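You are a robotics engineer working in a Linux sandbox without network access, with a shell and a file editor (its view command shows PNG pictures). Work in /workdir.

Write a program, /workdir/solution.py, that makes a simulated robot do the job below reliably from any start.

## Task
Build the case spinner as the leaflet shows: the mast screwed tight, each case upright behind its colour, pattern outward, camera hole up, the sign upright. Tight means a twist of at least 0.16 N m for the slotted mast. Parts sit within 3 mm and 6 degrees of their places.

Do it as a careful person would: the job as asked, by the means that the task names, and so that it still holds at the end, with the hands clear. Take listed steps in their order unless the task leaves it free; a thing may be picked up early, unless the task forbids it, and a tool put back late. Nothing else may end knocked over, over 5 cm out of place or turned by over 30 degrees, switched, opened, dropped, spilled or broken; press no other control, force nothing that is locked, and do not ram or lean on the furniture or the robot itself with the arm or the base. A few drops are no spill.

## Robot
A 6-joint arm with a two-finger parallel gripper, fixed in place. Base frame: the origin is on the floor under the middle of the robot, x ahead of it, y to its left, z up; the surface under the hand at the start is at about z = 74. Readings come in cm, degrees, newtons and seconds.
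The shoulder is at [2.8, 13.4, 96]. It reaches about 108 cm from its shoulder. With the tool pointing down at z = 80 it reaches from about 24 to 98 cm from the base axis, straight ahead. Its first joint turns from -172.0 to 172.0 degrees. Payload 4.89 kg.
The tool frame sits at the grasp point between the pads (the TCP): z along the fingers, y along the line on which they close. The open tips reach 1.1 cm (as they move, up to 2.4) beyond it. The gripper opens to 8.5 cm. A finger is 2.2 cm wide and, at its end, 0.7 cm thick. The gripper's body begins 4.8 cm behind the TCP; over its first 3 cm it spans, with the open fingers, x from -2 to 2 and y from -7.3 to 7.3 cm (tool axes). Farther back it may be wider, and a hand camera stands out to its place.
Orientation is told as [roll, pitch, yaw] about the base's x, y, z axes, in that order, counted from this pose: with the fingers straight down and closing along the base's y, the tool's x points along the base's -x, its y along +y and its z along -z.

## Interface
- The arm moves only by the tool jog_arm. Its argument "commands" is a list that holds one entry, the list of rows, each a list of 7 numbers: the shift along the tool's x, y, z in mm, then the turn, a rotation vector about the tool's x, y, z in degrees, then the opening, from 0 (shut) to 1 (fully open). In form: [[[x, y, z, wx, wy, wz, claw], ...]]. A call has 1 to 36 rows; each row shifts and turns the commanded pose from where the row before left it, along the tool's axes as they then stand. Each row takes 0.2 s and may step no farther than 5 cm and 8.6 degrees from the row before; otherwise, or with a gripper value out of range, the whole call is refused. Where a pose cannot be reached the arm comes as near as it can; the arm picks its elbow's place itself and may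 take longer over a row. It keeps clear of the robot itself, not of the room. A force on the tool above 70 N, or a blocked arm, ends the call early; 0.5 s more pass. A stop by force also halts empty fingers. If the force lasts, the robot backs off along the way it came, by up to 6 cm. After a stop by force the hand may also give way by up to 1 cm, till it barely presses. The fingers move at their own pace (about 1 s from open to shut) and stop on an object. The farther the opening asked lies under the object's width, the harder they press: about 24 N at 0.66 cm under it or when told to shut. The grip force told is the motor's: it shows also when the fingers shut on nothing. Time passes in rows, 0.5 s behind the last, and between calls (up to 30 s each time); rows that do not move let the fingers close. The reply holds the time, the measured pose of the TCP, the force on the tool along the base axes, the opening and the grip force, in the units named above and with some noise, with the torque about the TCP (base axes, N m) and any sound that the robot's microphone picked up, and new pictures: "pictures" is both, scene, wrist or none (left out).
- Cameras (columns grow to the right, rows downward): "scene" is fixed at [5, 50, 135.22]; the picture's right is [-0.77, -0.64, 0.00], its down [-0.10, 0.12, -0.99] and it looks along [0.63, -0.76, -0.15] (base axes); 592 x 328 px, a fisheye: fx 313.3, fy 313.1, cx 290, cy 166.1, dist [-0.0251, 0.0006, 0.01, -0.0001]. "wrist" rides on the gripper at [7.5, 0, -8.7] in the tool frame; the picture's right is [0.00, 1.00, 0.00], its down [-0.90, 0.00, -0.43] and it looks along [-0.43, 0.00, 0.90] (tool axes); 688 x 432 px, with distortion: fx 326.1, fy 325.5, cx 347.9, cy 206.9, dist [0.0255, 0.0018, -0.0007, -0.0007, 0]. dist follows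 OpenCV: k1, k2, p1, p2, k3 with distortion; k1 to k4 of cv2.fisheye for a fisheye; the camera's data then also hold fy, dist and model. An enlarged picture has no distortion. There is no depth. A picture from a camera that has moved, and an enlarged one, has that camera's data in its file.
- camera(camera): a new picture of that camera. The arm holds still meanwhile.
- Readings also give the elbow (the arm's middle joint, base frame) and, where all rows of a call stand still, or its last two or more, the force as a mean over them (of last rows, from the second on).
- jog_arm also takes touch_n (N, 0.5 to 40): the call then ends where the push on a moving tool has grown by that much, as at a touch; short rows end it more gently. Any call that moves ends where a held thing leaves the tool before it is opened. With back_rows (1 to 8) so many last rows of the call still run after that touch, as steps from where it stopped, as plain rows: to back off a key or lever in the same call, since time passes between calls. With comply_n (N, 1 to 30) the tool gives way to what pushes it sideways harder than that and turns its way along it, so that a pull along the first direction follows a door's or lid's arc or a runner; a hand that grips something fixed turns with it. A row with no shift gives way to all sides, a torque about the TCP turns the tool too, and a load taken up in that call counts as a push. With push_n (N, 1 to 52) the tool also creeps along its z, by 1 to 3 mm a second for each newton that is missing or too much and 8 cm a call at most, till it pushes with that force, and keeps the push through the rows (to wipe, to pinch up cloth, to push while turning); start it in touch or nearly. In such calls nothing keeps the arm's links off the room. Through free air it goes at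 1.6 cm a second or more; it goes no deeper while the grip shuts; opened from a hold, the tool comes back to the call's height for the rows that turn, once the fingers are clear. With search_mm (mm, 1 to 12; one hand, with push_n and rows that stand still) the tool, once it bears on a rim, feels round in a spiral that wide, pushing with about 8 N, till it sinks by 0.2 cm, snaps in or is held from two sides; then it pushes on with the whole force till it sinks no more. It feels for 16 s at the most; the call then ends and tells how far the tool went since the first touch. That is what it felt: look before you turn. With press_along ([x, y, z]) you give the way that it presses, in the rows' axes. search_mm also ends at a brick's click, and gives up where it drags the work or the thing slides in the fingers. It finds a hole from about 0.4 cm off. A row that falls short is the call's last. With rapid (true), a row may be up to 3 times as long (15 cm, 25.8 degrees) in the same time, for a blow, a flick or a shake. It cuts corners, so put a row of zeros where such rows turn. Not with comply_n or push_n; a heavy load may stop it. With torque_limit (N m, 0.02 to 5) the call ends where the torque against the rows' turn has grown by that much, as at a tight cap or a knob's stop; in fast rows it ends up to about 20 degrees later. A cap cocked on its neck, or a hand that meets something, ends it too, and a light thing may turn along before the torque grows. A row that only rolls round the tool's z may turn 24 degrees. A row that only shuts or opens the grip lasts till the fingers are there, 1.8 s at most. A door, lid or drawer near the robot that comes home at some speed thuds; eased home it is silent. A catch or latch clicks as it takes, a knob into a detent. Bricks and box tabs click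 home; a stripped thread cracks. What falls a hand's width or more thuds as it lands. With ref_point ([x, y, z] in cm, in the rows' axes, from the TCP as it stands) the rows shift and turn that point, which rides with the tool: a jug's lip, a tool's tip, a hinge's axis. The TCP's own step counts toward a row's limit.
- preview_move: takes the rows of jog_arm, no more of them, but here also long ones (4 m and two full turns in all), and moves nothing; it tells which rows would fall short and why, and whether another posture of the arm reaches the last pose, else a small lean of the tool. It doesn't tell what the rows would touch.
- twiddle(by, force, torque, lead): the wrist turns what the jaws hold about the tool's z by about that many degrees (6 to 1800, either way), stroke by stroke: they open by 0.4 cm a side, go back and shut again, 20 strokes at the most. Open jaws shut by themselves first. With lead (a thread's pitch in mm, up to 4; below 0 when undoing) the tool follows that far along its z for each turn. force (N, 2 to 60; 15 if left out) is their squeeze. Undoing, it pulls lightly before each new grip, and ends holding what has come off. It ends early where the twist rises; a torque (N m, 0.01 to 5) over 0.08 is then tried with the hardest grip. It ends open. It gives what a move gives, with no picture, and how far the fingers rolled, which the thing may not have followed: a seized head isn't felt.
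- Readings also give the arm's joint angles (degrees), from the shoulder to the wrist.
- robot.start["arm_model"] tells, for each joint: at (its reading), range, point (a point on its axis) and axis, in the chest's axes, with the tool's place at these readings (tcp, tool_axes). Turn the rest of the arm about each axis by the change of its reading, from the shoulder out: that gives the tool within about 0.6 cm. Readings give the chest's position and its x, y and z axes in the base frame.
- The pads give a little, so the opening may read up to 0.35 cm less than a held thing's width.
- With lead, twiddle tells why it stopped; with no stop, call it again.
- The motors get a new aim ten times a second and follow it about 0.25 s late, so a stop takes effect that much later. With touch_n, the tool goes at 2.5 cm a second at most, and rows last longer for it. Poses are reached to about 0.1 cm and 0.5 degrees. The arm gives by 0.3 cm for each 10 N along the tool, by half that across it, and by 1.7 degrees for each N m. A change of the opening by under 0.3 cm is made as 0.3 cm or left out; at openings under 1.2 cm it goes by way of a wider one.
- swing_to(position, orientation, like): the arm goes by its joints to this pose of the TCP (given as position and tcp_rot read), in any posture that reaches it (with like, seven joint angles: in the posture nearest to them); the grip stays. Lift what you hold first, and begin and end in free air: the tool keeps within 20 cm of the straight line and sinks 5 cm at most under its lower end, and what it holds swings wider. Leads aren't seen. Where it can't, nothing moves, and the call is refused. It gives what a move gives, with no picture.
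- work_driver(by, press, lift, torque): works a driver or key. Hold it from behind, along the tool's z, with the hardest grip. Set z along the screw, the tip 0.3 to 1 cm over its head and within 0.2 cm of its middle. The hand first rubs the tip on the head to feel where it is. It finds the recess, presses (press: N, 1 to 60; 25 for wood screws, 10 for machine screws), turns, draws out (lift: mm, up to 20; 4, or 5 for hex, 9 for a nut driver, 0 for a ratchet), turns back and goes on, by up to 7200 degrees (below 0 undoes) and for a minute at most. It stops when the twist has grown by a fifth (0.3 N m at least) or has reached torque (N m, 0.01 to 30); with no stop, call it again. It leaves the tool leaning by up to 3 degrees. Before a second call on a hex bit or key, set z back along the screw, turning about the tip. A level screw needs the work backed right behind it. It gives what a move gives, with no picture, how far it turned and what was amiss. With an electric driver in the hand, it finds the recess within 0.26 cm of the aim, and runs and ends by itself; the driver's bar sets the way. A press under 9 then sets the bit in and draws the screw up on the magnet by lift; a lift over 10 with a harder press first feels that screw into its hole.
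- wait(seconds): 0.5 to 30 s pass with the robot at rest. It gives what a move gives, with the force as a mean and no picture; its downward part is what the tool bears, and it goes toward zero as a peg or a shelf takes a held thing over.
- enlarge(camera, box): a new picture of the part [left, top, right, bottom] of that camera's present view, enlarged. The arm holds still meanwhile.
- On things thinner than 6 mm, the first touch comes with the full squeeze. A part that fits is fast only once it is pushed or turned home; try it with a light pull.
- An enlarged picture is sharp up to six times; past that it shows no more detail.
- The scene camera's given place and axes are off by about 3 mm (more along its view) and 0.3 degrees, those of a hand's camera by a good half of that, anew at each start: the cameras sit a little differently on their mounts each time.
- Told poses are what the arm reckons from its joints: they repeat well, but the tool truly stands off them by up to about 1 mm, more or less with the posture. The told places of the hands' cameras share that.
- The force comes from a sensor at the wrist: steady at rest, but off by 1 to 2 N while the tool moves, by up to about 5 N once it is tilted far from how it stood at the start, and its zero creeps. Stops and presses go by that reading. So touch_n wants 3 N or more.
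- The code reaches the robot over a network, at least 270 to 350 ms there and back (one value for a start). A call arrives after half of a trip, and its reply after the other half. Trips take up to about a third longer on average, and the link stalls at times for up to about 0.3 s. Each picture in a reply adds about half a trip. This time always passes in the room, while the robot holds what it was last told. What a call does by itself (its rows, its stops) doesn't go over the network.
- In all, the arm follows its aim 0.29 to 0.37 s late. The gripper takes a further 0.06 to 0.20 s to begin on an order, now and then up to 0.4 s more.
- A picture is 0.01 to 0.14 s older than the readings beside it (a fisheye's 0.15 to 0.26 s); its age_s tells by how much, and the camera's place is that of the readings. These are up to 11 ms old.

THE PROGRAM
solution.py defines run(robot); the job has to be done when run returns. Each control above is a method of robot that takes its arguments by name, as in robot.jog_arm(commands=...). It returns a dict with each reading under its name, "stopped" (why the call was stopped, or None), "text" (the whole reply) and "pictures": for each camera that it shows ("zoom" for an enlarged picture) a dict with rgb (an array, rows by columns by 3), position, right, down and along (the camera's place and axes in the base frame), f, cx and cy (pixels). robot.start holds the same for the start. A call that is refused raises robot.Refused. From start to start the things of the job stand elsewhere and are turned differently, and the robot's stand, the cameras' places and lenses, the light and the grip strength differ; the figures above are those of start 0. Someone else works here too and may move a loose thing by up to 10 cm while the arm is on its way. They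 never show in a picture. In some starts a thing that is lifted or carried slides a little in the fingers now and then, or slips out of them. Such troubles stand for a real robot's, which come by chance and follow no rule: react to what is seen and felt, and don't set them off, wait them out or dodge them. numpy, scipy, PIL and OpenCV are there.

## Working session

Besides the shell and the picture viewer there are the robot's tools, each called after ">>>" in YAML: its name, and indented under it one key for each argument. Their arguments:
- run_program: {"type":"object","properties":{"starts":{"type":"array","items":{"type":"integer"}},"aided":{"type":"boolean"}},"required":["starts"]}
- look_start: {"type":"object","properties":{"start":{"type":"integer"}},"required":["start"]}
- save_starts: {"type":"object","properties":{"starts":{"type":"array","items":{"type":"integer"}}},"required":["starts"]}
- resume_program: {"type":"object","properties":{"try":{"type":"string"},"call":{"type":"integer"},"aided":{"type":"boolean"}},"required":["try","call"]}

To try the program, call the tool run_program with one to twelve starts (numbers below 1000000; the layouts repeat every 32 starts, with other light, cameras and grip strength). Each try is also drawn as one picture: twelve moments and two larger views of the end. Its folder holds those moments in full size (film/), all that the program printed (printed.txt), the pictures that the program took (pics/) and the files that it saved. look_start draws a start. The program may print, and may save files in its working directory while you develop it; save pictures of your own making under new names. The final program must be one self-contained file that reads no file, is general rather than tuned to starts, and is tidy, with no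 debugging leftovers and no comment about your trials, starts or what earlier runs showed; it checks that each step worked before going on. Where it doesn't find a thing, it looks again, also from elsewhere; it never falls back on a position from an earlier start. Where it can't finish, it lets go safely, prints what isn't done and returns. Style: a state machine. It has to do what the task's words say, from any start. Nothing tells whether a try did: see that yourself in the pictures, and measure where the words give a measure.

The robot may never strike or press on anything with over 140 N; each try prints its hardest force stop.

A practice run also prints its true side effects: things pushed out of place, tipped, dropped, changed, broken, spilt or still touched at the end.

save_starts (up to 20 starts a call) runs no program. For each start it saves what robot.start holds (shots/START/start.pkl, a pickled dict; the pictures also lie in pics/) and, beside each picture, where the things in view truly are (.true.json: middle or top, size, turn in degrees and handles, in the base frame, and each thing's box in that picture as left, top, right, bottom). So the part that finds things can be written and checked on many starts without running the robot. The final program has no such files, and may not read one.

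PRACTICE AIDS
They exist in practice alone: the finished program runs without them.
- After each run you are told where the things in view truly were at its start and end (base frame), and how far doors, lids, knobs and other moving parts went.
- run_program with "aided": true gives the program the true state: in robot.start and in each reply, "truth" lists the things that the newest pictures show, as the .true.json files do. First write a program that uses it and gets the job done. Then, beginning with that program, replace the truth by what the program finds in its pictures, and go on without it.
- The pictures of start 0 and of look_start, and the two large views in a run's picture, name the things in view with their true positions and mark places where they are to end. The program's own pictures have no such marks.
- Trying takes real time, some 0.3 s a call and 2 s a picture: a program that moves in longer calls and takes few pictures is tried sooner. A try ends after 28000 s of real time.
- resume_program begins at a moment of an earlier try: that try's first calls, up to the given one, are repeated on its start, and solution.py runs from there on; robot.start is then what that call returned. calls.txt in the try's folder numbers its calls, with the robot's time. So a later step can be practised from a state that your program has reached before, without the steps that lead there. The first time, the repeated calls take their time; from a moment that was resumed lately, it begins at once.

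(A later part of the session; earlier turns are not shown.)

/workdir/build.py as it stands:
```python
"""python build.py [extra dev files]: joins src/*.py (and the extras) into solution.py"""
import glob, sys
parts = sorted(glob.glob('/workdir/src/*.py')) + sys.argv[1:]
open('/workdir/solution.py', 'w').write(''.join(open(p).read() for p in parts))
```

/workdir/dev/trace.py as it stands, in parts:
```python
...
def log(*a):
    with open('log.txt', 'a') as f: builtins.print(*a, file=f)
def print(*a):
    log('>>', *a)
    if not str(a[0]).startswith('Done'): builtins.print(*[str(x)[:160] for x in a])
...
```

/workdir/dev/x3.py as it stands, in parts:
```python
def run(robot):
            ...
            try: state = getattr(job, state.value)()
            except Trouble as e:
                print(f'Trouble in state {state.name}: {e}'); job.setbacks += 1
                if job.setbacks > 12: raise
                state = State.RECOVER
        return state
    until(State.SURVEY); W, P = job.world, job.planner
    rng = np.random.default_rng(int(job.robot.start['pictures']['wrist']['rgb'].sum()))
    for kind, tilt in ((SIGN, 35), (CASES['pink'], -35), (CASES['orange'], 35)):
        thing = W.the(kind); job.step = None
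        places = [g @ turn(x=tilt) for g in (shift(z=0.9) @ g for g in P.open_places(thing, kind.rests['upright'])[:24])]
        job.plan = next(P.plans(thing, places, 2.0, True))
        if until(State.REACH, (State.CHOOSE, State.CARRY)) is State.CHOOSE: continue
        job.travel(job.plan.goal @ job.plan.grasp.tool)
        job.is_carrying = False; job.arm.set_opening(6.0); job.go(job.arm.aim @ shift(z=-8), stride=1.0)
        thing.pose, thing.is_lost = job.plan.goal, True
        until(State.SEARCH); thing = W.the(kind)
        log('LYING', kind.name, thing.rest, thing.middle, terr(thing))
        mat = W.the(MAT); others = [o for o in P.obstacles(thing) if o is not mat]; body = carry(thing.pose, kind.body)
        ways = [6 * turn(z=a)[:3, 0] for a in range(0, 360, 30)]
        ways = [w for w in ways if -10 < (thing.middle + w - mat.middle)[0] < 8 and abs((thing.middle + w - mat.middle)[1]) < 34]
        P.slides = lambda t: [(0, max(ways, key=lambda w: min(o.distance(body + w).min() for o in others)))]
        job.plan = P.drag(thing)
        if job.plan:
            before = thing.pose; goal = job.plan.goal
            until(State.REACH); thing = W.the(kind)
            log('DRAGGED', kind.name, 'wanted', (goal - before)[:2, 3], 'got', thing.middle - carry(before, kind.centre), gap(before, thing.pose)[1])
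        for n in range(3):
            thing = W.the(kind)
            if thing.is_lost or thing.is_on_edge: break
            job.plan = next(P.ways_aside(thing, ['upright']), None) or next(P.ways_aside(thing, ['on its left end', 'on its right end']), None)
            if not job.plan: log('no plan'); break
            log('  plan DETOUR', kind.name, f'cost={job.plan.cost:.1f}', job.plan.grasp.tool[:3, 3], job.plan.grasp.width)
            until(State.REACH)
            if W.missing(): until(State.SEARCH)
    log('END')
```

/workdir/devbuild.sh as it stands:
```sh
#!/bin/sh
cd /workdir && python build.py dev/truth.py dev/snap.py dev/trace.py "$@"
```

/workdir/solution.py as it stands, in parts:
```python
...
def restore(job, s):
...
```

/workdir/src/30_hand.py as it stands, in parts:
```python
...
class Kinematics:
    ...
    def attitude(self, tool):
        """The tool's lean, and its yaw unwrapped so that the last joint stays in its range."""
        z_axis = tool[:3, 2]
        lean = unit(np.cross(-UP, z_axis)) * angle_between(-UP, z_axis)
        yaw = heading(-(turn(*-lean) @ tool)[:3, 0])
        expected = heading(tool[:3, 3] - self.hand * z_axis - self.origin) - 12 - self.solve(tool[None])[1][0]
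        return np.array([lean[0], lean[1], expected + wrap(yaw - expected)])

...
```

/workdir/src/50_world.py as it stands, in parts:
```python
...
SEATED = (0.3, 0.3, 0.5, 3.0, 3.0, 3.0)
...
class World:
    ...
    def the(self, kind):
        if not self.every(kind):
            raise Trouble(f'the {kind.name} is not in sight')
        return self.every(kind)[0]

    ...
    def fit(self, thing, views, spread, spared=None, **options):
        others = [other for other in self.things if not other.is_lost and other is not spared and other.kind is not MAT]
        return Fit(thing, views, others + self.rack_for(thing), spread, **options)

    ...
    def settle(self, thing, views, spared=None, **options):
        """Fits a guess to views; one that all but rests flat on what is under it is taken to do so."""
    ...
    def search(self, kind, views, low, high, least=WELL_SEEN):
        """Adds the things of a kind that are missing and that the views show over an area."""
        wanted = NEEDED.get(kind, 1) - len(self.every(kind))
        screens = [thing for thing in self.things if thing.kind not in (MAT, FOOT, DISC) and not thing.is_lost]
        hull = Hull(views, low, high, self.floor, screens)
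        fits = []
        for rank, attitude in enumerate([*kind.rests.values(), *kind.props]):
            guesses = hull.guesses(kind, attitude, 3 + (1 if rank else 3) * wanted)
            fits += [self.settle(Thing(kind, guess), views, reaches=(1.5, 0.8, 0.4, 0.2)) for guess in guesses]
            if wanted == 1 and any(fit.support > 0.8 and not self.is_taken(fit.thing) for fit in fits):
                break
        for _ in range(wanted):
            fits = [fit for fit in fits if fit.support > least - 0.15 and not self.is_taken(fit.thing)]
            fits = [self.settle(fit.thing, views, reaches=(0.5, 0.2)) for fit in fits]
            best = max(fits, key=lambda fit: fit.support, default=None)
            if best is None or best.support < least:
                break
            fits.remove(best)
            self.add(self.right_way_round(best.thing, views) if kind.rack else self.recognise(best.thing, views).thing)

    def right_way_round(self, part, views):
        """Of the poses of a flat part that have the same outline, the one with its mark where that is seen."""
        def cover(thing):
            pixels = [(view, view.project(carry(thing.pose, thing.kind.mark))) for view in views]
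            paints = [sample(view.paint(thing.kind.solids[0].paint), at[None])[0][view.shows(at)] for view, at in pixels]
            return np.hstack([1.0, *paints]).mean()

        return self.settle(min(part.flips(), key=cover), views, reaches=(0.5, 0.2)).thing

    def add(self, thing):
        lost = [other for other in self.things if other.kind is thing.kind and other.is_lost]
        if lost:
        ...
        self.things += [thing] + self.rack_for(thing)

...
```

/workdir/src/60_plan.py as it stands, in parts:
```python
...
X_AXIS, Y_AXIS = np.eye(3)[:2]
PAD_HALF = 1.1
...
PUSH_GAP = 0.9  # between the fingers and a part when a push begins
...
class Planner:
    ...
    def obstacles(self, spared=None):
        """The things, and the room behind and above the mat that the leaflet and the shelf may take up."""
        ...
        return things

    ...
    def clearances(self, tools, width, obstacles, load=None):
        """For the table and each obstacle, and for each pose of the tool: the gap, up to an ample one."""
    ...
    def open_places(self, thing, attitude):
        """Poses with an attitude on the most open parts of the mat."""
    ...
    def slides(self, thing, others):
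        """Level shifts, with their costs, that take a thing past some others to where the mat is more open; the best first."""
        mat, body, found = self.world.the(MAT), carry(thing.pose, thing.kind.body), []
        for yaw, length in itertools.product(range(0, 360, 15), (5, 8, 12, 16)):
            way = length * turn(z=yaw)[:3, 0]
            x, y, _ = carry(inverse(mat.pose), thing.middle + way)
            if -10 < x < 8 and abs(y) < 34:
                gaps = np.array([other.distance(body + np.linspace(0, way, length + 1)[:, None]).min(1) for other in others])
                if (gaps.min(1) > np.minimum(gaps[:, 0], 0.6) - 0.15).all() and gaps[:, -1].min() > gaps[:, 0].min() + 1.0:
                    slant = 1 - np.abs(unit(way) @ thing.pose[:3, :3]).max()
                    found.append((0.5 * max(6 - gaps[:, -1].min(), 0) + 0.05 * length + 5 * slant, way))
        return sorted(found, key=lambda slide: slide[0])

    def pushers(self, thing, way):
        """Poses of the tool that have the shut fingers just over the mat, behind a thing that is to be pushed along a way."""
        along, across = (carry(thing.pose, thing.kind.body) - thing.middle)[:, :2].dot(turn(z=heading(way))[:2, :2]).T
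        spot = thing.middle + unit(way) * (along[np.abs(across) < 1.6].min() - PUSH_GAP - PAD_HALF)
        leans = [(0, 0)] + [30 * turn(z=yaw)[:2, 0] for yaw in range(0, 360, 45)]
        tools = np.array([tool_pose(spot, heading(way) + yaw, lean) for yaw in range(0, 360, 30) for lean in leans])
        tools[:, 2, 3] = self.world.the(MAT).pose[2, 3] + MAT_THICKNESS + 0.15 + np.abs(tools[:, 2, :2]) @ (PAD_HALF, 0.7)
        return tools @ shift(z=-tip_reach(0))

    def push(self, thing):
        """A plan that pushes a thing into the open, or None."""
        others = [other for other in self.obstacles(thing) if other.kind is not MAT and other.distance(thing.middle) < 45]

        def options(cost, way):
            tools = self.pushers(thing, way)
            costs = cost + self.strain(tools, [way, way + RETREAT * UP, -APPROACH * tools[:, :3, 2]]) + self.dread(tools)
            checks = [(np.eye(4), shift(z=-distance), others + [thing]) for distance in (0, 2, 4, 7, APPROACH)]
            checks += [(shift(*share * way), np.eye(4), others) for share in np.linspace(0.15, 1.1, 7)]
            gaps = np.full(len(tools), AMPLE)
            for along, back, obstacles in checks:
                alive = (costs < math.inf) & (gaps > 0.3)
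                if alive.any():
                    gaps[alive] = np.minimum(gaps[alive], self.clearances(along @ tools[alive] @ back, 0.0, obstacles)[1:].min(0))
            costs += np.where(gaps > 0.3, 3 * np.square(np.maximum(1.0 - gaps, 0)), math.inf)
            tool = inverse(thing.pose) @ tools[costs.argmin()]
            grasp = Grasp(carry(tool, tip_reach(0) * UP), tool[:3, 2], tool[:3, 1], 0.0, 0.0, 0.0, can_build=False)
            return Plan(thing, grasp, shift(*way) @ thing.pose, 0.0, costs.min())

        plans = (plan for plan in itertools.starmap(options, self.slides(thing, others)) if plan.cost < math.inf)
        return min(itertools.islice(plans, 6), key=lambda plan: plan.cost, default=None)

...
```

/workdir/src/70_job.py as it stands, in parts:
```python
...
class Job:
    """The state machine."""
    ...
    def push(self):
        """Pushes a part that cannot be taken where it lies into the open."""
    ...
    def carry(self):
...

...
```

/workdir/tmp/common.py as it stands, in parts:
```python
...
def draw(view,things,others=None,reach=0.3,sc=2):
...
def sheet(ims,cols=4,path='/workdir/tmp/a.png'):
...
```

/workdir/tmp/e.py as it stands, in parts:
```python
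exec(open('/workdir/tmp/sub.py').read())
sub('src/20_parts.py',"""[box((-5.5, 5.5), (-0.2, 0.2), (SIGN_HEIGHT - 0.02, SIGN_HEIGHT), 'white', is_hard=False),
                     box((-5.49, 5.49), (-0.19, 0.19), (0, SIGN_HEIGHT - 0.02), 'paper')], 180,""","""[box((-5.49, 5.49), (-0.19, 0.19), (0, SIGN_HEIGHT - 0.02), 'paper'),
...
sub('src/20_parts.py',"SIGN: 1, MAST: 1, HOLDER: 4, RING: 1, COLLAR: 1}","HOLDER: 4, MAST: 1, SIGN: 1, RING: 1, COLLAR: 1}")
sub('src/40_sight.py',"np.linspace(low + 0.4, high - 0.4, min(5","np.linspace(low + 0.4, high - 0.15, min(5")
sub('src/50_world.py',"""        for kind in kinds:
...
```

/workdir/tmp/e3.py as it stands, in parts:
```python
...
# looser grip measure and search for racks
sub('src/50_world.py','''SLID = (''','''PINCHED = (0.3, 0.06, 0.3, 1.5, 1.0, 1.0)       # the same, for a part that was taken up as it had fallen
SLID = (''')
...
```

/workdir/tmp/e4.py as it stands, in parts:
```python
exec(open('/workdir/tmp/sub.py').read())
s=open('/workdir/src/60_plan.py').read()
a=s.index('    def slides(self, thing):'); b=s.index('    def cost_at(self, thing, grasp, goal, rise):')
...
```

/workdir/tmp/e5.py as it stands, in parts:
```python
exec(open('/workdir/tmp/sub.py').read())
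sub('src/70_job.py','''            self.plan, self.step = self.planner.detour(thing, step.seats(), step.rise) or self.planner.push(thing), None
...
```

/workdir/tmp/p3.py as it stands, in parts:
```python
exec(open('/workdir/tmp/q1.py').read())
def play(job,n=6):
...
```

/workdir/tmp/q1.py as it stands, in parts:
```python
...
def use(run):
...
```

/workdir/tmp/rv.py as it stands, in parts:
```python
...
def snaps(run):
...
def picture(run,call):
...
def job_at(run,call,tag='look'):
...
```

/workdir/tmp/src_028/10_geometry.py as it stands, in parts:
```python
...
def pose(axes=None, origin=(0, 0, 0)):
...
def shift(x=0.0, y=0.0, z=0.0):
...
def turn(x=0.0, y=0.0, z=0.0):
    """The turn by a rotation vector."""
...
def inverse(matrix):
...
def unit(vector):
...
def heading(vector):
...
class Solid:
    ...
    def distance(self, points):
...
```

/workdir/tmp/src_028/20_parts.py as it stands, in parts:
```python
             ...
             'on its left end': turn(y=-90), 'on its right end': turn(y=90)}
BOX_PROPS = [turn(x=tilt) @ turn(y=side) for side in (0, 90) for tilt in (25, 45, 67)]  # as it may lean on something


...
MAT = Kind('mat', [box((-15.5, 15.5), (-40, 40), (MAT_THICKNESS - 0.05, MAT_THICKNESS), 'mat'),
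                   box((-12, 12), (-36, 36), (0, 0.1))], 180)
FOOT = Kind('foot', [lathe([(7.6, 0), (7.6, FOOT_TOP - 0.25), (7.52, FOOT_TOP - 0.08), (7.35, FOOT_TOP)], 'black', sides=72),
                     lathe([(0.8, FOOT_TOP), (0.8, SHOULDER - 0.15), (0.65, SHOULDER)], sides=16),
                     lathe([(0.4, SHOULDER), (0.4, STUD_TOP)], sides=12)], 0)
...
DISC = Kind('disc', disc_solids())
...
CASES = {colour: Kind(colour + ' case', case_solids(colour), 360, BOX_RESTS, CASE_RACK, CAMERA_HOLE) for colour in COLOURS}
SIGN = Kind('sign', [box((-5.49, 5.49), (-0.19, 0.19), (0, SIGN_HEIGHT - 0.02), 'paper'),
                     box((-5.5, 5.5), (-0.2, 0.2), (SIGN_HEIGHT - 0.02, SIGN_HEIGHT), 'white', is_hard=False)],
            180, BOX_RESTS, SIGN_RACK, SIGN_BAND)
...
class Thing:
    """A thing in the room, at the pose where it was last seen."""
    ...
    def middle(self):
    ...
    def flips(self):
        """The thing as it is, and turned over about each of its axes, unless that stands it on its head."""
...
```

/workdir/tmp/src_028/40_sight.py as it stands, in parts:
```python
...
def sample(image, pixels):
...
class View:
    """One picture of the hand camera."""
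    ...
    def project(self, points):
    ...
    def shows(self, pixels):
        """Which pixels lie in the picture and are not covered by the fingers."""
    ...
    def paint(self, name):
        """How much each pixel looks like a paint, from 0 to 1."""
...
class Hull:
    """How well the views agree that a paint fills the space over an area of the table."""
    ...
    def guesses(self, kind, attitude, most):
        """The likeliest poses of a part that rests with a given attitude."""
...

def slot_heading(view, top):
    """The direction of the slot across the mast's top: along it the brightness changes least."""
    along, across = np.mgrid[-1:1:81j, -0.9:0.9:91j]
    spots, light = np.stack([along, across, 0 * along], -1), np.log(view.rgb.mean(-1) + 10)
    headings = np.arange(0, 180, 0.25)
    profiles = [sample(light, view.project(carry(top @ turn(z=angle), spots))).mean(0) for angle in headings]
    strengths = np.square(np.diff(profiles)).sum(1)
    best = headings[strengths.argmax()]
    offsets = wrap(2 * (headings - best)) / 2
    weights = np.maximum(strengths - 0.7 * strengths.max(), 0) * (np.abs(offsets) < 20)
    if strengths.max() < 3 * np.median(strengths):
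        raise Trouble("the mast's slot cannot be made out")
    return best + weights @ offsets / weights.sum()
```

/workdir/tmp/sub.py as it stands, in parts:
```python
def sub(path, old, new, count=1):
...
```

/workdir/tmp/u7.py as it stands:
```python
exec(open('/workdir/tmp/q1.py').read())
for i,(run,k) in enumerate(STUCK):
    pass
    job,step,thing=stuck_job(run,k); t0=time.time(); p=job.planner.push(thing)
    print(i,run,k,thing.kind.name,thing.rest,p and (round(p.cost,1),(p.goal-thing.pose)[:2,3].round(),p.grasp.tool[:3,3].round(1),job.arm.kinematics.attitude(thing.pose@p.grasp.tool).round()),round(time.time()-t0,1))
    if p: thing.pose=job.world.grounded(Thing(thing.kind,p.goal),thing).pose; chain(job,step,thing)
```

```bash
cd /workdir && cat > tmp/u8.py <<'EOF'
exec(open('/workdir/tmp/p3.py').read().split("if __name__")[0])
for run,xy,yaw in (('028_start196',(-1,-12),10),('028_start204',(-3,-12),163),('027_start184',(1,-14),6),('027_start176',(-4,-11),350)):
    use(run); S=[s for s in snaps(run) if s['tag']=='choose' and sum(p is not None for p in s['parts'])==13]
    job=Job(Rb()); restore(job,S[0]); W=job.world; P=job.planner; th=W.the(SIGN)
    th.pose=shift(*(W.the(FOOT).middle[:2]+xy),74.8)@turn(z=yaw)@SIGN.rests['on its back']
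    others=[o for o in P.obstacles(th) if o.kind is not MAT and o.distance(th.middle)<45]
    print(run,sorted((round(float(o.distance(carry(th.pose,SIGN.body)).min()),2),o.kind.name) for o in others)[:3])
    sl=P.slides(th,others); print(' slides',len(sl),sorted({round(heading(w)) for _,w in sl}))
    seen=set()
    for c,w in sl:
        if round(heading(w)) in seen: continue
        seen.add(round(heading(w))); T=P.pushers(th,w); g=P.clearances(T,0.0,others+[th])[1:]; i=g.min(0).argmax()
        print('   ',round(heading(w)),round(float(g.min(0)[i]),2),(others+[th])[g[:,i].argmin()].kind.name,end='')
    print(); print(play(job))
EOF
OMP_NUM_THREADS=1 python tmp/u8.py
```

```text
028_start196 [(-0.1, 'peg'), (1.07, 'foot'), (1.71, 'disc')]
 slides 12 [-165, -150, -135, -120, -105, -90, -75, -60]
    -135 -0.52 disc    -150 -0.03 disc    -165 1.57 sign    -75 -0.52 foot    -90 -0.6 disc    -105 -0.74 foot    -120 -0.77 foot    -60 -0.5 disc
PUSH w0.0 c3.1 2s |  its back w6.0 c4.6 1s |  left end w6.0 c3.6 0s | STEP w0.4 c2.3 0s
028_start204 [(1.11, 'peg'), (1.73, 'disc'), (1.75, 'foot')]
 slides 7 [-150, -135, -120, -105]
    -120 -0.5 disc    -105 -0.54 disc    -135 -0.51 disc    -150 -0.48 disc
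!!
027_start184 [(-0.05, 'peg'), (2.32, 'disc'), (3.18, 'rack')]
 slides 10 [-165, -150, -105, -75, 165, 180]
    -150 1.71 sign    -165 1.77 sign    180 1.3 rack    -75 -0.5 disc    165 0.27 rack    -105 -0.5 disc
!!
027_start176 [(0.95, 'foot'), (1.73, 'disc'), (2.04, 'peg')]
 slides 5 [-135, -120, -105]
    -105 -0.74 foot    -120 -0.87 foot    -135 -0.8 foot
!!
```

```bash
cd /workdir && cat > tmp/e6.py <<'EOF'
exec(open('/workdir/tmp/sub.py').read())
sub('src/60_plan.py','(5, 8, 12, 16)','(3, 5, 8, 12, 16)')
sub('src/60_plan.py','if -10 < x < 8 and abs(y) < 34:','if -12.5 < x < 9 and abs(y) < 35:')
sub('src/60_plan.py','gaps[:, 0].min() + 1.0:','gaps[:, 0].min() + 0.5:')
sub('src/60_plan.py','''    def pushers(self, thing, way):
        """Poses of the tool that have the shut fingers just over the mat, behind a thing that is to be pushed along a way."""
        along, across = (carry(thing.pose, thing.kind.body) - thing.middle)[:, :2].dot(turn(z=heading(way))[:2, :2]).T
        spot = thing.middle + unit(way) * (along[np.abs(across) < 1.6].min() - PUSH_GAP - PAD_HALF)
''','''    def pushers(self, thing, way, aside):
        """Poses of the tool with the shut fingers just over the mat behind a thing, so far aside of its middle's way."""
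        frame = shift(*thing.middle) @ turn(z=heading(way)) @ shift(y=aside)
        along, across, _ = carry(inverse(frame) @ thing.pose, thing.kind.body).T
        spot = carry(frame, X_AXIS * (along[np.abs(across) < 1.6].min(initial=0) - PUSH_GAP - PAD_HALF))
''')
sub('src/60_plan.py','''        def options(cost, way):
            tools = self.pushers(thing, way)
''','''        def easiest(cost, way, aside):
            tools = self.pushers(thing, way, aside)
''')
sub('src/60_plan.py','''        plans = (plan for plan in itertools.starmap(options, self.slides(thing, others)) if plan.cost < math.inf)
''','''        options = sorted(((cost + 0.12 * abs(aside) * np.linalg.norm(way), way, aside)
                          for cost, way in self.slides(thing, others) for aside in (0, -1.8, 1.8)), key=lambda option: option[0])
        plans = (plan for plan in itertools.starmap(easiest, options) if plan.cost < math.inf)
''')
sub('src/60_plan.py','''        return sorted(found, key=lambda slide: slide[0])
''','''        return found
''')
sub('src/60_plan.py','''where the mat is more open; the best first."""''','''where the mat is more open."""''')
EOF
python tmp/e6.py; sed -i 's/^    others=.*$/    pass/; /^    print(run,sorted/d; /^    sl=P/d; /^    seen=set/,/^        print(/d' tmp/u8.py; cat tmp/u8.py | tail -4; OMP_NUM_THREADS=1 python tmp/u8.py;  OMP_NUM_THREADS=1 python tmp/u7.py
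```

```text
    job=Job(Rb()); restore(job,S[0]); W=job.world; P=job.planner; th=W.the(SIGN)
    th.pose=shift(*(W.the(FOOT).middle[:2]+xy),74.8)@turn(z=yaw)@SIGN.rests['on its back']
    pass
    print(); print(play(job))

PUSH w0.0 c3.0 3s |  its back w6.0 c4.6 1s |  left end w6.0 c3.6 0s | STEP w0.4 c2.3 0s

PUSH w0.0 c3.6 3s | right end w6.0 c3.9 0s | STEP w0.4 c1.8 0s

PUSH w0.0 c4.5 3s |  left end w6.0 c5.3 0s | STEP w0.4 c3.8 0s

PUSH w0.0 c3.2 4s | right end w6.0 c4.8 0s | STEP w0.4 c2.6 0s
0 028_start192 0 sign on its back None 0.4
1 028_start199 0 pink case on its front None 2.6
2 028_start201 0 holder on its front None 1.9
3 028_start202 0 green case on its front None 1.8
4 028_start210 0 holder on its front None 3.1
5 028_start212 0 pink case on its left end (np.float64(5.8), array([1., 3.]), array([ 2.1, -5.3, 13.5]), array([  21.,  -21., -105.])) 3.7
final c=2.8 on its left end [  17.  -58. -164.] -> upright [80. 22. 78.] [ -0. -30.  -0.] tcp [ 3.9  0.  14.9] 1.14 3.1 0.0s
6 028_start195 0 green case on its front None 1.5
7 028_start195 2 sign on its back (np.float64(3.0), array([-2.,  8.]), array([-7.8, -2.4,  0.9]), array([ 0.,  0., 15.])) 1.4
detour c=3.8 on its back [ 45.   0. -90.] -> on its right end [ 68. -14.  80.] [ -0. -45.  -0.] tcp [-0.6 -2.   3. ] 6.0 8.0 0.1s
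final c=1.5 on its right end [ 60.  -0. -90.] -> upright [64. 11. 95.] [-17. -25. -34.] tcp [-1.3  0.   5.3] 0.4 2.4 0.0s
```

```bash
cd /workdir && grep -n "INJECTED DROP sign" -A14 runs/028_start192/log.txt | cut -c1-170; grep -n "INJECTED DROP sign" -A24 runs/028_start208/log.txt | cut -c1-170; python - <<'EOF'
import json,glob
for r in ('028_start192','028_start208'):
    print([f for f in glob.glob(f'/workdir/runs/{r}/*')])
EOF
```

```text
435:  INJECTED DROP sign [ 72.44  -5.84 104.31]
436-    [530] ['heard: thud']
437->> Trouble in state CARRY: the sign slipped out of the fingers
438-RECOVER call=531 t=1387 cpu=78
439-CHOOSE call=532 t=1388 cpu=78
440-SEARCH call=532 t=1388 cpu=78
441-  missing [] cam [ 0.14 -0.15  0.24] [-0.25  0.28  0.15]
442-CHOOSE call=539 t=1406 cpu=82
443-REVIEW call=539 t=1406 cpu=82
444-  fit[545] spinner ON_THE_POST s=0.71 n=1065 d=[ 0.03 -0.    0.  ] r=[ 0.   0.  -0.3] err [0.13 0.21 1.91] dyaw -0.4 tilt 0.1/0
445-CHOOSE call=545 t=1422 cpu=83
446->> Trouble in state CHOOSE: there is no way to put the sign in the slot
447-RECOVER call=545 t=1422 cpu=83
448-CHOOSE call=545 t=1422 cpu=83
449-SEARCH call=545 t=1422 cpu=83
660:  INJECTED DROP sign [ 80.62   0.54 104.17]
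661->> Trouble in state CARRY: the sign slipped out of the fingers
662-RECOVER call=809 t=2029 cpu=100
663-CHOOSE call=810 t=2031 cpu=100
664-GIVE_UP call=810 t=2031 cpu=100
665->> Not done: the sign in the slot
666-END t=2034 cpu=100 setbacks=13
['/workdir/runs/028_start192/log.txt', '/workdir/runs/028_start192/film', '/workdir/runs/028_start192/calls.txt', '/workdir/runs/028_start192/solution.py', '/workdir/runs/028_start192/snaps.pkl', '/workdir/runs/028_start192/printed.txt', '/workdir/runs/028_start192/pics', '/workdir/runs/028_start192/film.png']
['/workdir/runs/028_start208/log.txt', '/workdir/runs/028_start208/film', '/workdir/runs/028_start208/calls.txt', '/workdir/runs/028_start208/solution.py', '/workdir/runs/028_start208/snaps.pkl', '/workdir/runs/028_start208/printed.txt', '/workdir/runs/028_start208/pics', '/workdir/runs/028_start208/film.png']
```

```bash
cd /workdir && cat > tmp/u9.py <<'EOF'
exec(open('/workdir/tmp/q1.py').read())
run='028_start192'; use(run)
job,s=job_at(run,532,'search'); W=job.world
L=[s['call'] for s in snaps(run) if s['tag']=='look' and 532<s['call']<=539]
V=[View(picture(run,c),job.camera,x['told'],x['width']) for c in L for x in snaps(run) if x['call']==c and x['tag']=='look']
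th=[t for t in W.things if t.is_lost][0]; spot=th.middle
screens=[t for t in W.things if t.kind not in (MAT,FOOT,DISC) and not t.is_lost]
hull=Hull(V,spot[:2]-18,spot[:2]+18,W.floor,screens); foot=W.the(FOOT).middle; best=[]
for n,att in enumerate([*SIGN.rests.values(),*SIGN.props]):
    for g in hull.guesses(SIGN,att,4):
        f=W.settle(Thing(SIGN,g),V,reaches=(1.5,.8,.4,.2)); best.append((f.support,f.count,n,f))
for s,c,n,f in sorted(best,key=lambda b:-b[0])[:8]: print(round(s,2),c,n,(f.thing.middle-foot).round(1),f.pose[:3,1].round(2),round(f.all_round,2))
ims=[]
top=max(best,key=lambda b:b[0])[3].thing
for v in V:
    ims.append(cv2.resize(draw(v,[top],[top]+screens,sc=1),None,fx=.7,fy=.7,interpolation=cv2.INTER_AREA))
for v in V: ims.append(cv2.resize(np.repeat((255*v.paint('paper'))[::-1,::-1,None],3,2).astype(np.uint8),None,fx=.7,fy=.7,interpolation=cv2.INTER_AREA))
sheet(ims,3)
EOF
OMP_NUM_THREADS=1 python tmp/u9.py
```

```text
0.58 189 1 [ 12.5 -25.5  -3.6] [-0.12 -0.01 -0.99] 0.56
0.47 230 0 [  3.3 -11.6  -0.6] [-1.    0.07 -0.04] 0.43
0.47 231 5 [  3.3 -11.7  -0.6] [-1.    0.07 -0.04] 0.42
0.43 213 4 [  3.1 -12.1   1.9] [ 1.   -0.07  0.05] 0.37
0.43 310 2 [ 18.7 -10.8  -4.2] [-0.  0.  1.] 0.37
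0.43 303 1 [18.7 -9.8 -4.2] [ 0. -0. -1.] 0.37
0.42 176 3 [  3.2 -10.9   1.9] [ 1.   -0.08  0.04] 0.35
0.4 317 2 [ 18.7 -28.6  -4.2] [-0. -0.  1.] 0.33
```

View /workdir/tmp/a.png

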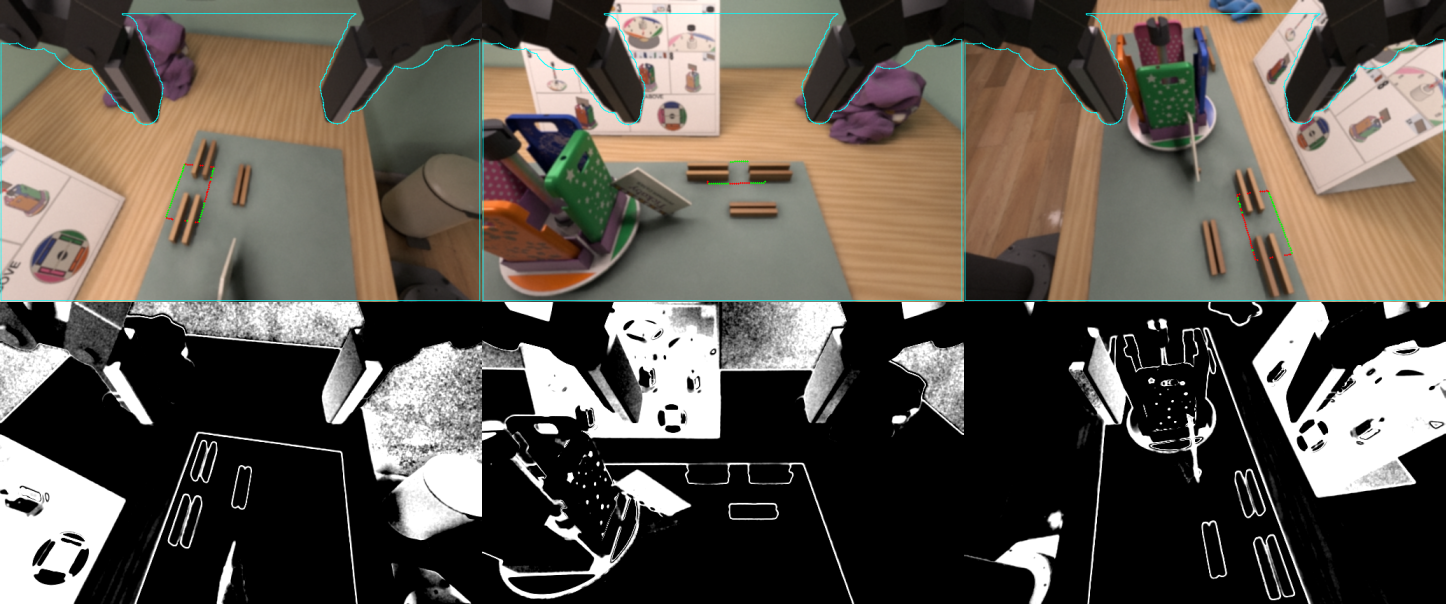

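```bash
cd /workdir && cat > tmp/e7.py <<'EOF'
exec(open('/workdir/tmp/sub.py').read())
sub('src/20_parts.py','''BOX_PROPS = [turn(x=tilt) @ turn(y=side) for side in (0, 90) for tilt in (25, 45, 67)]  # as it may lean on something
''','''# The attitudes in which a box may lean on something, the commonest first:
BOX_PROPS = ([turn(x=tilt) @ turn(y=side) for side in (0, 90, 30, -30, 60, -60) for tilt in (25, 45, 67)]
             + [turn(y=side) for side in (22, 45, 67)])
''')
sub('src/50_world.py','''enumerate([*kind.rests.values(), *kind.props]):
            guesses = hull.guesses(kind, attitude, 3 + (1 if rank else 3) * wanted)
            fits += [self.settle(Thing(kind, guess), views, reaches=(1.5, 0.8, 0.4, 0.2)) for guess in guesses]
''','''enumerate([*kind.rests.values(), *kind.props[:None if wanted == 1 else 6]]):
            guesses = [Thing(kind, guess) for guess in hull.guesses(kind, attitude, 3 + (1 if rank else 3) * wanted)]
            fits += [self.settle(guess, views, reaches=(1.5, 0.8, 0.4, 0.2)) for guess in guesses]
            fits = [fit for fit in fits if kind is not SIGN or cover(fit.thing, kind.body, views) > 0.3]
''')
sub('src/50_world.py','''        def cover(thing):
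            pixels = [(view, view.project(carry(thing.pose, thing.kind.mark))) for view in views]
            paints = [sample(view.paint(thing.kind.solids[0].paint), at[None])[0][view.shows(at)] for view, at in pixels]
            return np.hstack([1.0, *paints]).mean()

        return self.settle(min(part.flips(), key=cover), views, reaches=(0.5, 0.2)).thing
''','''        return self.settle(min(part.flips(), key=lambda thing: cover(thing, thing.kind.mark, views)), views, reaches=(0.5, 0.2)).thing
''')
sub('src/40_sight.py','''def slot_heading(''','''def cover(thing, points, views):
    """How much of a thing's paint the views show at some of its points."""
    pixels = [(view, view.project(carry(thing.pose, points))) for view in views]
    paints = [sample(view.paint(thing.kind.solids[0].paint), at[None])[0][view.shows(at)] for view, at in pixels]
    return np.hstack([1.0, *paints]).mean()


def slot_heading(''')
EOF
python tmp/e7.py; cat > tmp/u9.py <<'EOF'
exec(open('/workdir/tmp/p3.py').read().split("if __name__")[0])
run='028_start192'; use(run)
job,s=job_at(run,532,'search'); W=job.world
L=[s['call'] for s in snaps(run) if s['tag']=='look' and 532<s['call']<=539]
V=[View(picture(run,c),job.camera,x['told'],x['width']) for c in L for x in snaps(run) if x['call']==c and x['tag']=='look']
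th=[t for t in W.things if t.is_lost][0]; spot=th.middle; t0=time.time()
W.search(SIGN,V,spot[:2]-18,spot[:2]+18); top=W.the(SIGN); print(time.time()-t0, top.middle-W.the(FOOT).middle, top.pose[:3,:3], top.rest, cover(top,SIGN.body,V), W.fit(top,V,SEATED).support)
sheet([cv2.resize(draw(v,[top],W.things,sc=2)[300:864,300:1100],None,fx=.6,fy=.6,interpolation=cv2.INTER_AREA) for v in V],3)
print(play(job))
EOF
OMP_NUM_THREADS=1 python tmp/u9.py
```

```text
6.331355571746826 [  2.87 -12.13   2.73] [[ 0.   -1.   -0.  ]
 [-0.58 -0.    0.82]
 [-0.82 -0.   -0.58]] on its right end 0.8480252080127881 0.6609622370870667
right end w0.4 c2.1 0s | STEP w0.4 c1.8 0s
```

View /workdir/tmp/a.png

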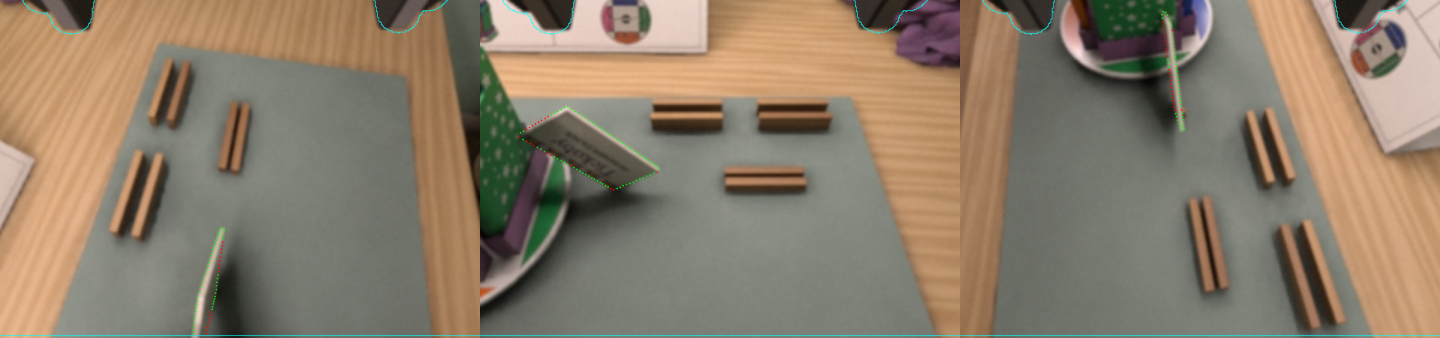

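```bash
cd /workdir && python - <<'EOF'
s=open('dev/x3.py').read()
s=s.replace("((SIGN, 35), (CASES['pink'], -35), (CASES['orange'], 35))","((SIGN, 25), (CASES['pink'], -20), (CASES['orange'], 20), (CASES['blue'], 20))")
s=s.replace("P.open_places(thing, kind.rests['upright'])[:24])]","P.open_places(thing, kind.rests['upright']))]")
s=s.replace("job.plan = next(P.plans(thing, places, 2.0, True))","job.plan = next(P.plans(thing, places, 2.0, False), None)\n        if not job.plan: continue")
a=s.index("        mat = W.the(MAT); others"); b=s.index("        if job.plan:\n")
s=s[:a]+"        job.plan = P.push(thing) if tilt < 0 or kind is SIGN else None\n"+s[b:]
s=s.replace("log('DRAGGED'","log('PUSHED', job.arm.kinematics.attitude(before @ job.plan.grasp.tool)")
s=s.replace("if not job.plan: log('no plan'); break","job.plan = job.plan or P.push(thing)\n            if not job.plan: log('no plan'); break")
open('dev/x3.py','w').write(s)
EOF
./devbuild.sh dev/x3.py
```

```text
(no output)
```

>>> run_program:
  starts: [224,228,231,234]
  aided: true

```text
start 224: the program ran to its end; ended at 671 s after 208 calls; force stops 0; side effects: none; picture: runs/030_start224/film.png
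truly, at the start (base frame, cm): wide bearing ring middle [71.6, 30.5, 75.2], turned 84.0 degrees; small collar middle [62.0, 29.4, 75.2], turned 137.0 degrees; case holder middle [55.3, 1.2, 77.8], turned -18.0 degrees; orange flower case middle [80.8, 36.5, 82.3], turned -90.0 degrees; case holder middle [52.7, -20.6, 77.0], turned 88.0 degrees; green star case middle [80.8, -15.5, 82.3], turned -90.0 degrees; case holder middle [66.0, -3.9, 77.8], turned -54.0 degrees; blue dragon case middle [80.8, 48.5, 82.3], turned -90.0 degrees; case holder middle [67.0, -16.0, 77.8], turned -115.0 degrees; pink dotted case middle [80.8, -3.5, 82.3], turned -90.0 degrees; spinner disc middle [57.6, 46.2, 76.1], turned -76.0 degrees; shop sign middle [73.0, -11.5, 77.8], turned -90.0 degrees; slotted mast middle [73.0, 2.5, 82.7], turned -90.0 degrees
truly, at the end (base frame, cm): small collar middle [62.0, 29.4, 75.2], turned 137.0 degrees; case holder middle [55.3, 1.2, 77.8], turned -18.0 degrees; orange flower case middle [81.3, 36.4, 82.3], turned 90.0 degrees; case holder middle [52.7, -20.6, 77.0], turned 88.0 degrees; green star case middle [80.7, -15.5, 82.3], turned -90.0 degrees; case holder middle [66.0, -3.9, 77.8], turned -54.0 degrees; blue dragon case middle [81.2, 48.5, 82.3], turned 90.0 degrees; pink dotted case middle [68.6, 49.9, 75.6], turned 33.0 degrees; spinner disc middle [57.6, 46.2, 76.1], turned -76.0 degrees; blue polishing cloth middle [95.8, 67.4, 75.8], its own corners [[89.9, 74.7, 74.9], [93.7, 66.5, 74.1], [94.6, 61.9, 74.4], [101.2, 75.4, 74.1]], 26% lying open; spinner foot middle [69.5, 16.5, 78.4], turned -90.0 degrees; spinner work mat middle [69.5, 16.5, 75.6], turned -90.0 degrees

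start 228: the program ran to its end; ended at 518 s after 190 calls; force stops 0; side effects: none; picture: runs/030_start228/film.png
truly, at the start (base frame, cm): wide bearing ring middle [50.1, 12.1, 75.2], turned 50.0 degrees; small collar middle [65.0, 28.1, 75.2], turned 17.0 degrees; case holder middle [53.5, 4.6, 77.8], turned -23.0 degrees; orange flower case middle [75.8, 36.5, 82.3], turned -90.0 degrees; case holder middle [51.6, -17.6, 77.8], turned -136.0 degrees; green star case middle [75.8, -15.5, 82.3], turned -90.0 degrees; case holder middle [60.4, -4.9, 77.8], turned 151.0 degrees; blue dragon case middle [75.8, 48.5, 82.3], turned -90.0 degrees; case holder middle [62.5, -18.2, 77.8], turned -136.0 degrees; pink dotted case middle [75.8, -3.5, 82.3], turned -90.0 degrees; spinner disc middle [57.8, 45.9, 76.1], turned -70.0 degrees; shop sign middle [68.0, -11.5, 77.8], turned -90.0 degrees; slotted mast middle [68.0, 2.5, 82.7], turned -90.0 degrees
truly, at the end (base frame, cm): wide bearing ring middle [50.1, 12.1, 75.2], turned 50.0 degrees; small collar middle [65.0, 28.1, 75.2], turned 17.0 degrees; case holder middle [53.5, 4.6, 77.8], turned -23.0 degrees; orange flower case middle [76.2, 36.3, 82.3], turned 90.0 degrees; case holder middle [51.6, -17.6, 77.8], turned -136.0 degrees; green star case middle [75.7, -15.5, 82.3], turned -90.0 degrees; case holder middle [60.4, -4.9, 77.8], turned 151.0 degrees; blue dragon case middle [76.1, 48.5, 82.3], turned 90.0 degrees; pink dotted case middle [67.3, 34.5, 76.0], turned 33.0 degrees; spinner disc middle [57.8, 45.9, 76.1], turned -70.0 degrees; blue polishing cloth middle [90.8, 67.4, 75.8], its own corners [[84.9, 74.7, 74.9], [88.7, 66.5, 74.1], [89.6, 61.9, 74.4], [96.2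, 75.4, 74.1]], 26% lying open; spinner foot middle [64.5, 16.5, 78.4], turned -90.0 degrees; spinner work mat middle [64.5, 16.5, 75.6], turned -90.0 degrees; leaflet middle [94.0, 16.5, 87.3], turned -90.0 degrees

start 231: the program ran to its end; ended at 359 s after 136 calls; force stops 0; side effects: none; picture: runs/030_start231/film.png
truly, at the start (base frame, cm): wide bearing ring middle [55.5, 7.1, 75.2], turned 83.0 degrees; small collar middle [62.7, 18.4, 75.2], turned -39.0 degrees; case holder middle [58.3, -16.2, 77.8], turned -90.0 degrees; orange flower case middle [80.8, 26.5, 82.3], turned -90.0 degrees; case holder middle [60.4, -31.1, 77.8], turned 75.0 degrees; green star case middle [80.8, -25.5, 82.3], turned -90.0 degrees; case holder middle [65.0, -12.5, 77.8], turned -90.0 degrees; blue dragon case middle [80.8, 38.5, 82.3], turned -90.0 degrees; case holder middle [66.3, -22.7, 77.8], turned 8.0 degrees; pink dotted case middle [80.8, -13.5, 82.3], turned -90.0 degrees; spinner disc middle [65.0, 34.5, 76.1], turned -70.0 degrees; shop sign middle [73.0, -21.5, 77.8], turned -90.0 degrees; slotted mast middle [73.0, -7.5, 82.7], turned -90.0 degrees; spinner foot middle [69.5, 6.5, 78.4], turned -90.0 degrees; spinner work mat middle [69.5, 6.5, 75.6], turned -90.0 degrees
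truly, at the end (base frame, cm): wide bearing ring middle [55.5, 7.1, 75.2], turned 83.0 degrees; small collar middle [62.7, 18.4, 75.2], turned -39.0 degrees; case holder middle [58.3, -16.2, 77.8], turned -90.0 degrees; orange flower case middle [81.1, 26.6, 82.3], turned 90.0 degrees; case holder middle [60.4, -31.1, 77.8], turned 75.0 degrees; green star case middle [80.8, -25.5, 82.3], turned -90.0 degrees; case holder middle [65.0, -12.5, 77.8], turned -90.0 degrees; blue dragon case middle [77.9, 19.1, 81.5], turned 169.0 degrees; case holder middle [66.3, -22.7, 77.8], turned 8.0 degrees; pink dotted case middle [68.5, 28.5, 76.7], turned 31.0 degrees; spinner disc middle [65.0, 34.5, 76.1], turned -70.0 degrees; shop sign middle [73.0, -21.5, 77.8], turned -90.0 degrees; slotted mast middle [73.0, -7.5, 82.7], turned -90.0 degrees; spinner foot middle [69.5, 6.5, 78.4], turned -90.0 degrees; spinner work mat middle [69.5, 6.5, 75.6], turned -90.0 degrees; leaflet middle [103.0, 6.8, 87.3], turned -88.0 degrees
Trouble in state TAKE: the fingers met something on their way to the pink case
Trouble in state TAKE: the fingers met something on their way to the pink case
Trouble in state TAKE: the fingers met something on their way to the pink case

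start 234: the program ran to its end; ended at 615 s after 247 calls; force stops 0; side effects: none; picture: runs/030_start234/film.png
truly, at the start (base frame, cm): wide bearing ring middle [60.1, 15.4, 75.2], turned -137.0 degrees; small collar middle [71.0, 20.0, 75.2], turned -90.0 degrees; case holder middle [54.6, 10.4, 77.0], turned -90.0 degrees; orange flower case middle [85.8, 26.5, 82.3], turned -90.0 degrees; case holder middle [62.1, -22.6, 77.8], turned -116.0 degrees; green star case middle [85.8, -25.5, 82.3], turned -90.0 degrees; case holder middle [55.2, -8.5, 77.0], turned -106.0 degrees; blue dragon case middle [85.8, 38.5, 82.3], turned -90.0 degrees; case holder middle [70.0, -25.5, 77.8], turned -90.0 degrees; pink dotted case middle [85.8, -13.5, 82.3], turned -90.0 degrees; spinner disc middle [65.0, 36.2, 76.1], turned 20.0 degrees; shop sign middle [78.0, -21.5, 77.8], turned -90.0 degrees; slotted mast middle [78.0, -7.5, 82.7], turned -90.0 degrees
truly, at the end (base frame, cm): wide bearing ring middle [60.1, 15.4, 75.2], turned -137.0 degrees; small collar middle [71.0, 20.0, 75.2], turned -90.0 degrees; case holder middle [54.6, 10.4, 77.0], turned -90.0 degrees; orange flower case middle [86.3, 26.7, 82.3], turned 90.0 degrees; case holder middle [62.1, -22.6, 77.8], turned -116.0 degrees; green star case middle [85.8, -25.5, 82.3], turned -90.0 degrees; case holder middle [55.2, -8.5, 77.0], turned -106.0 degrees; blue dragon case middle [86.2, 38.5, 82.3], turned 90.0 degrees; case holder middle [70.0, -25.5, 77.8], turned -90.0 degrees; pink dotted case middle [83.9, 5.5, 76.0], turned 3.0 degrees; spinner disc middle [65.0, 36.2, 76.1], turned 20.0 degrees; shop sign middle [65.6, -7.2, 75.0], turned 28.0 degrees;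 slotted mast middle [78.0, -7.5, 82.7], turned -90.0 degrees; blue polishing cloth middle [100.8, 57.4, 75.8], its own corners [[94.9, 64.7, 74.9], [98.7, 56.5, 74.1], [99.6, 51.9, 74.4], [106.2, 65.4, 74.1]], 26% lying open; spinner foot middle [74.5, 6.5, 78.4], turned -90.0 degrees; spinner work mat middle [74.5, 6.5, 75.6], turned -90.0 degrees
Trouble in state TAKE: the fingers met something on their way to the pink case
Trouble in state TAKE: the fingers met something on their way to the pink case
Trouble in state TAKE: the fingers met something on their way to the pink case
```

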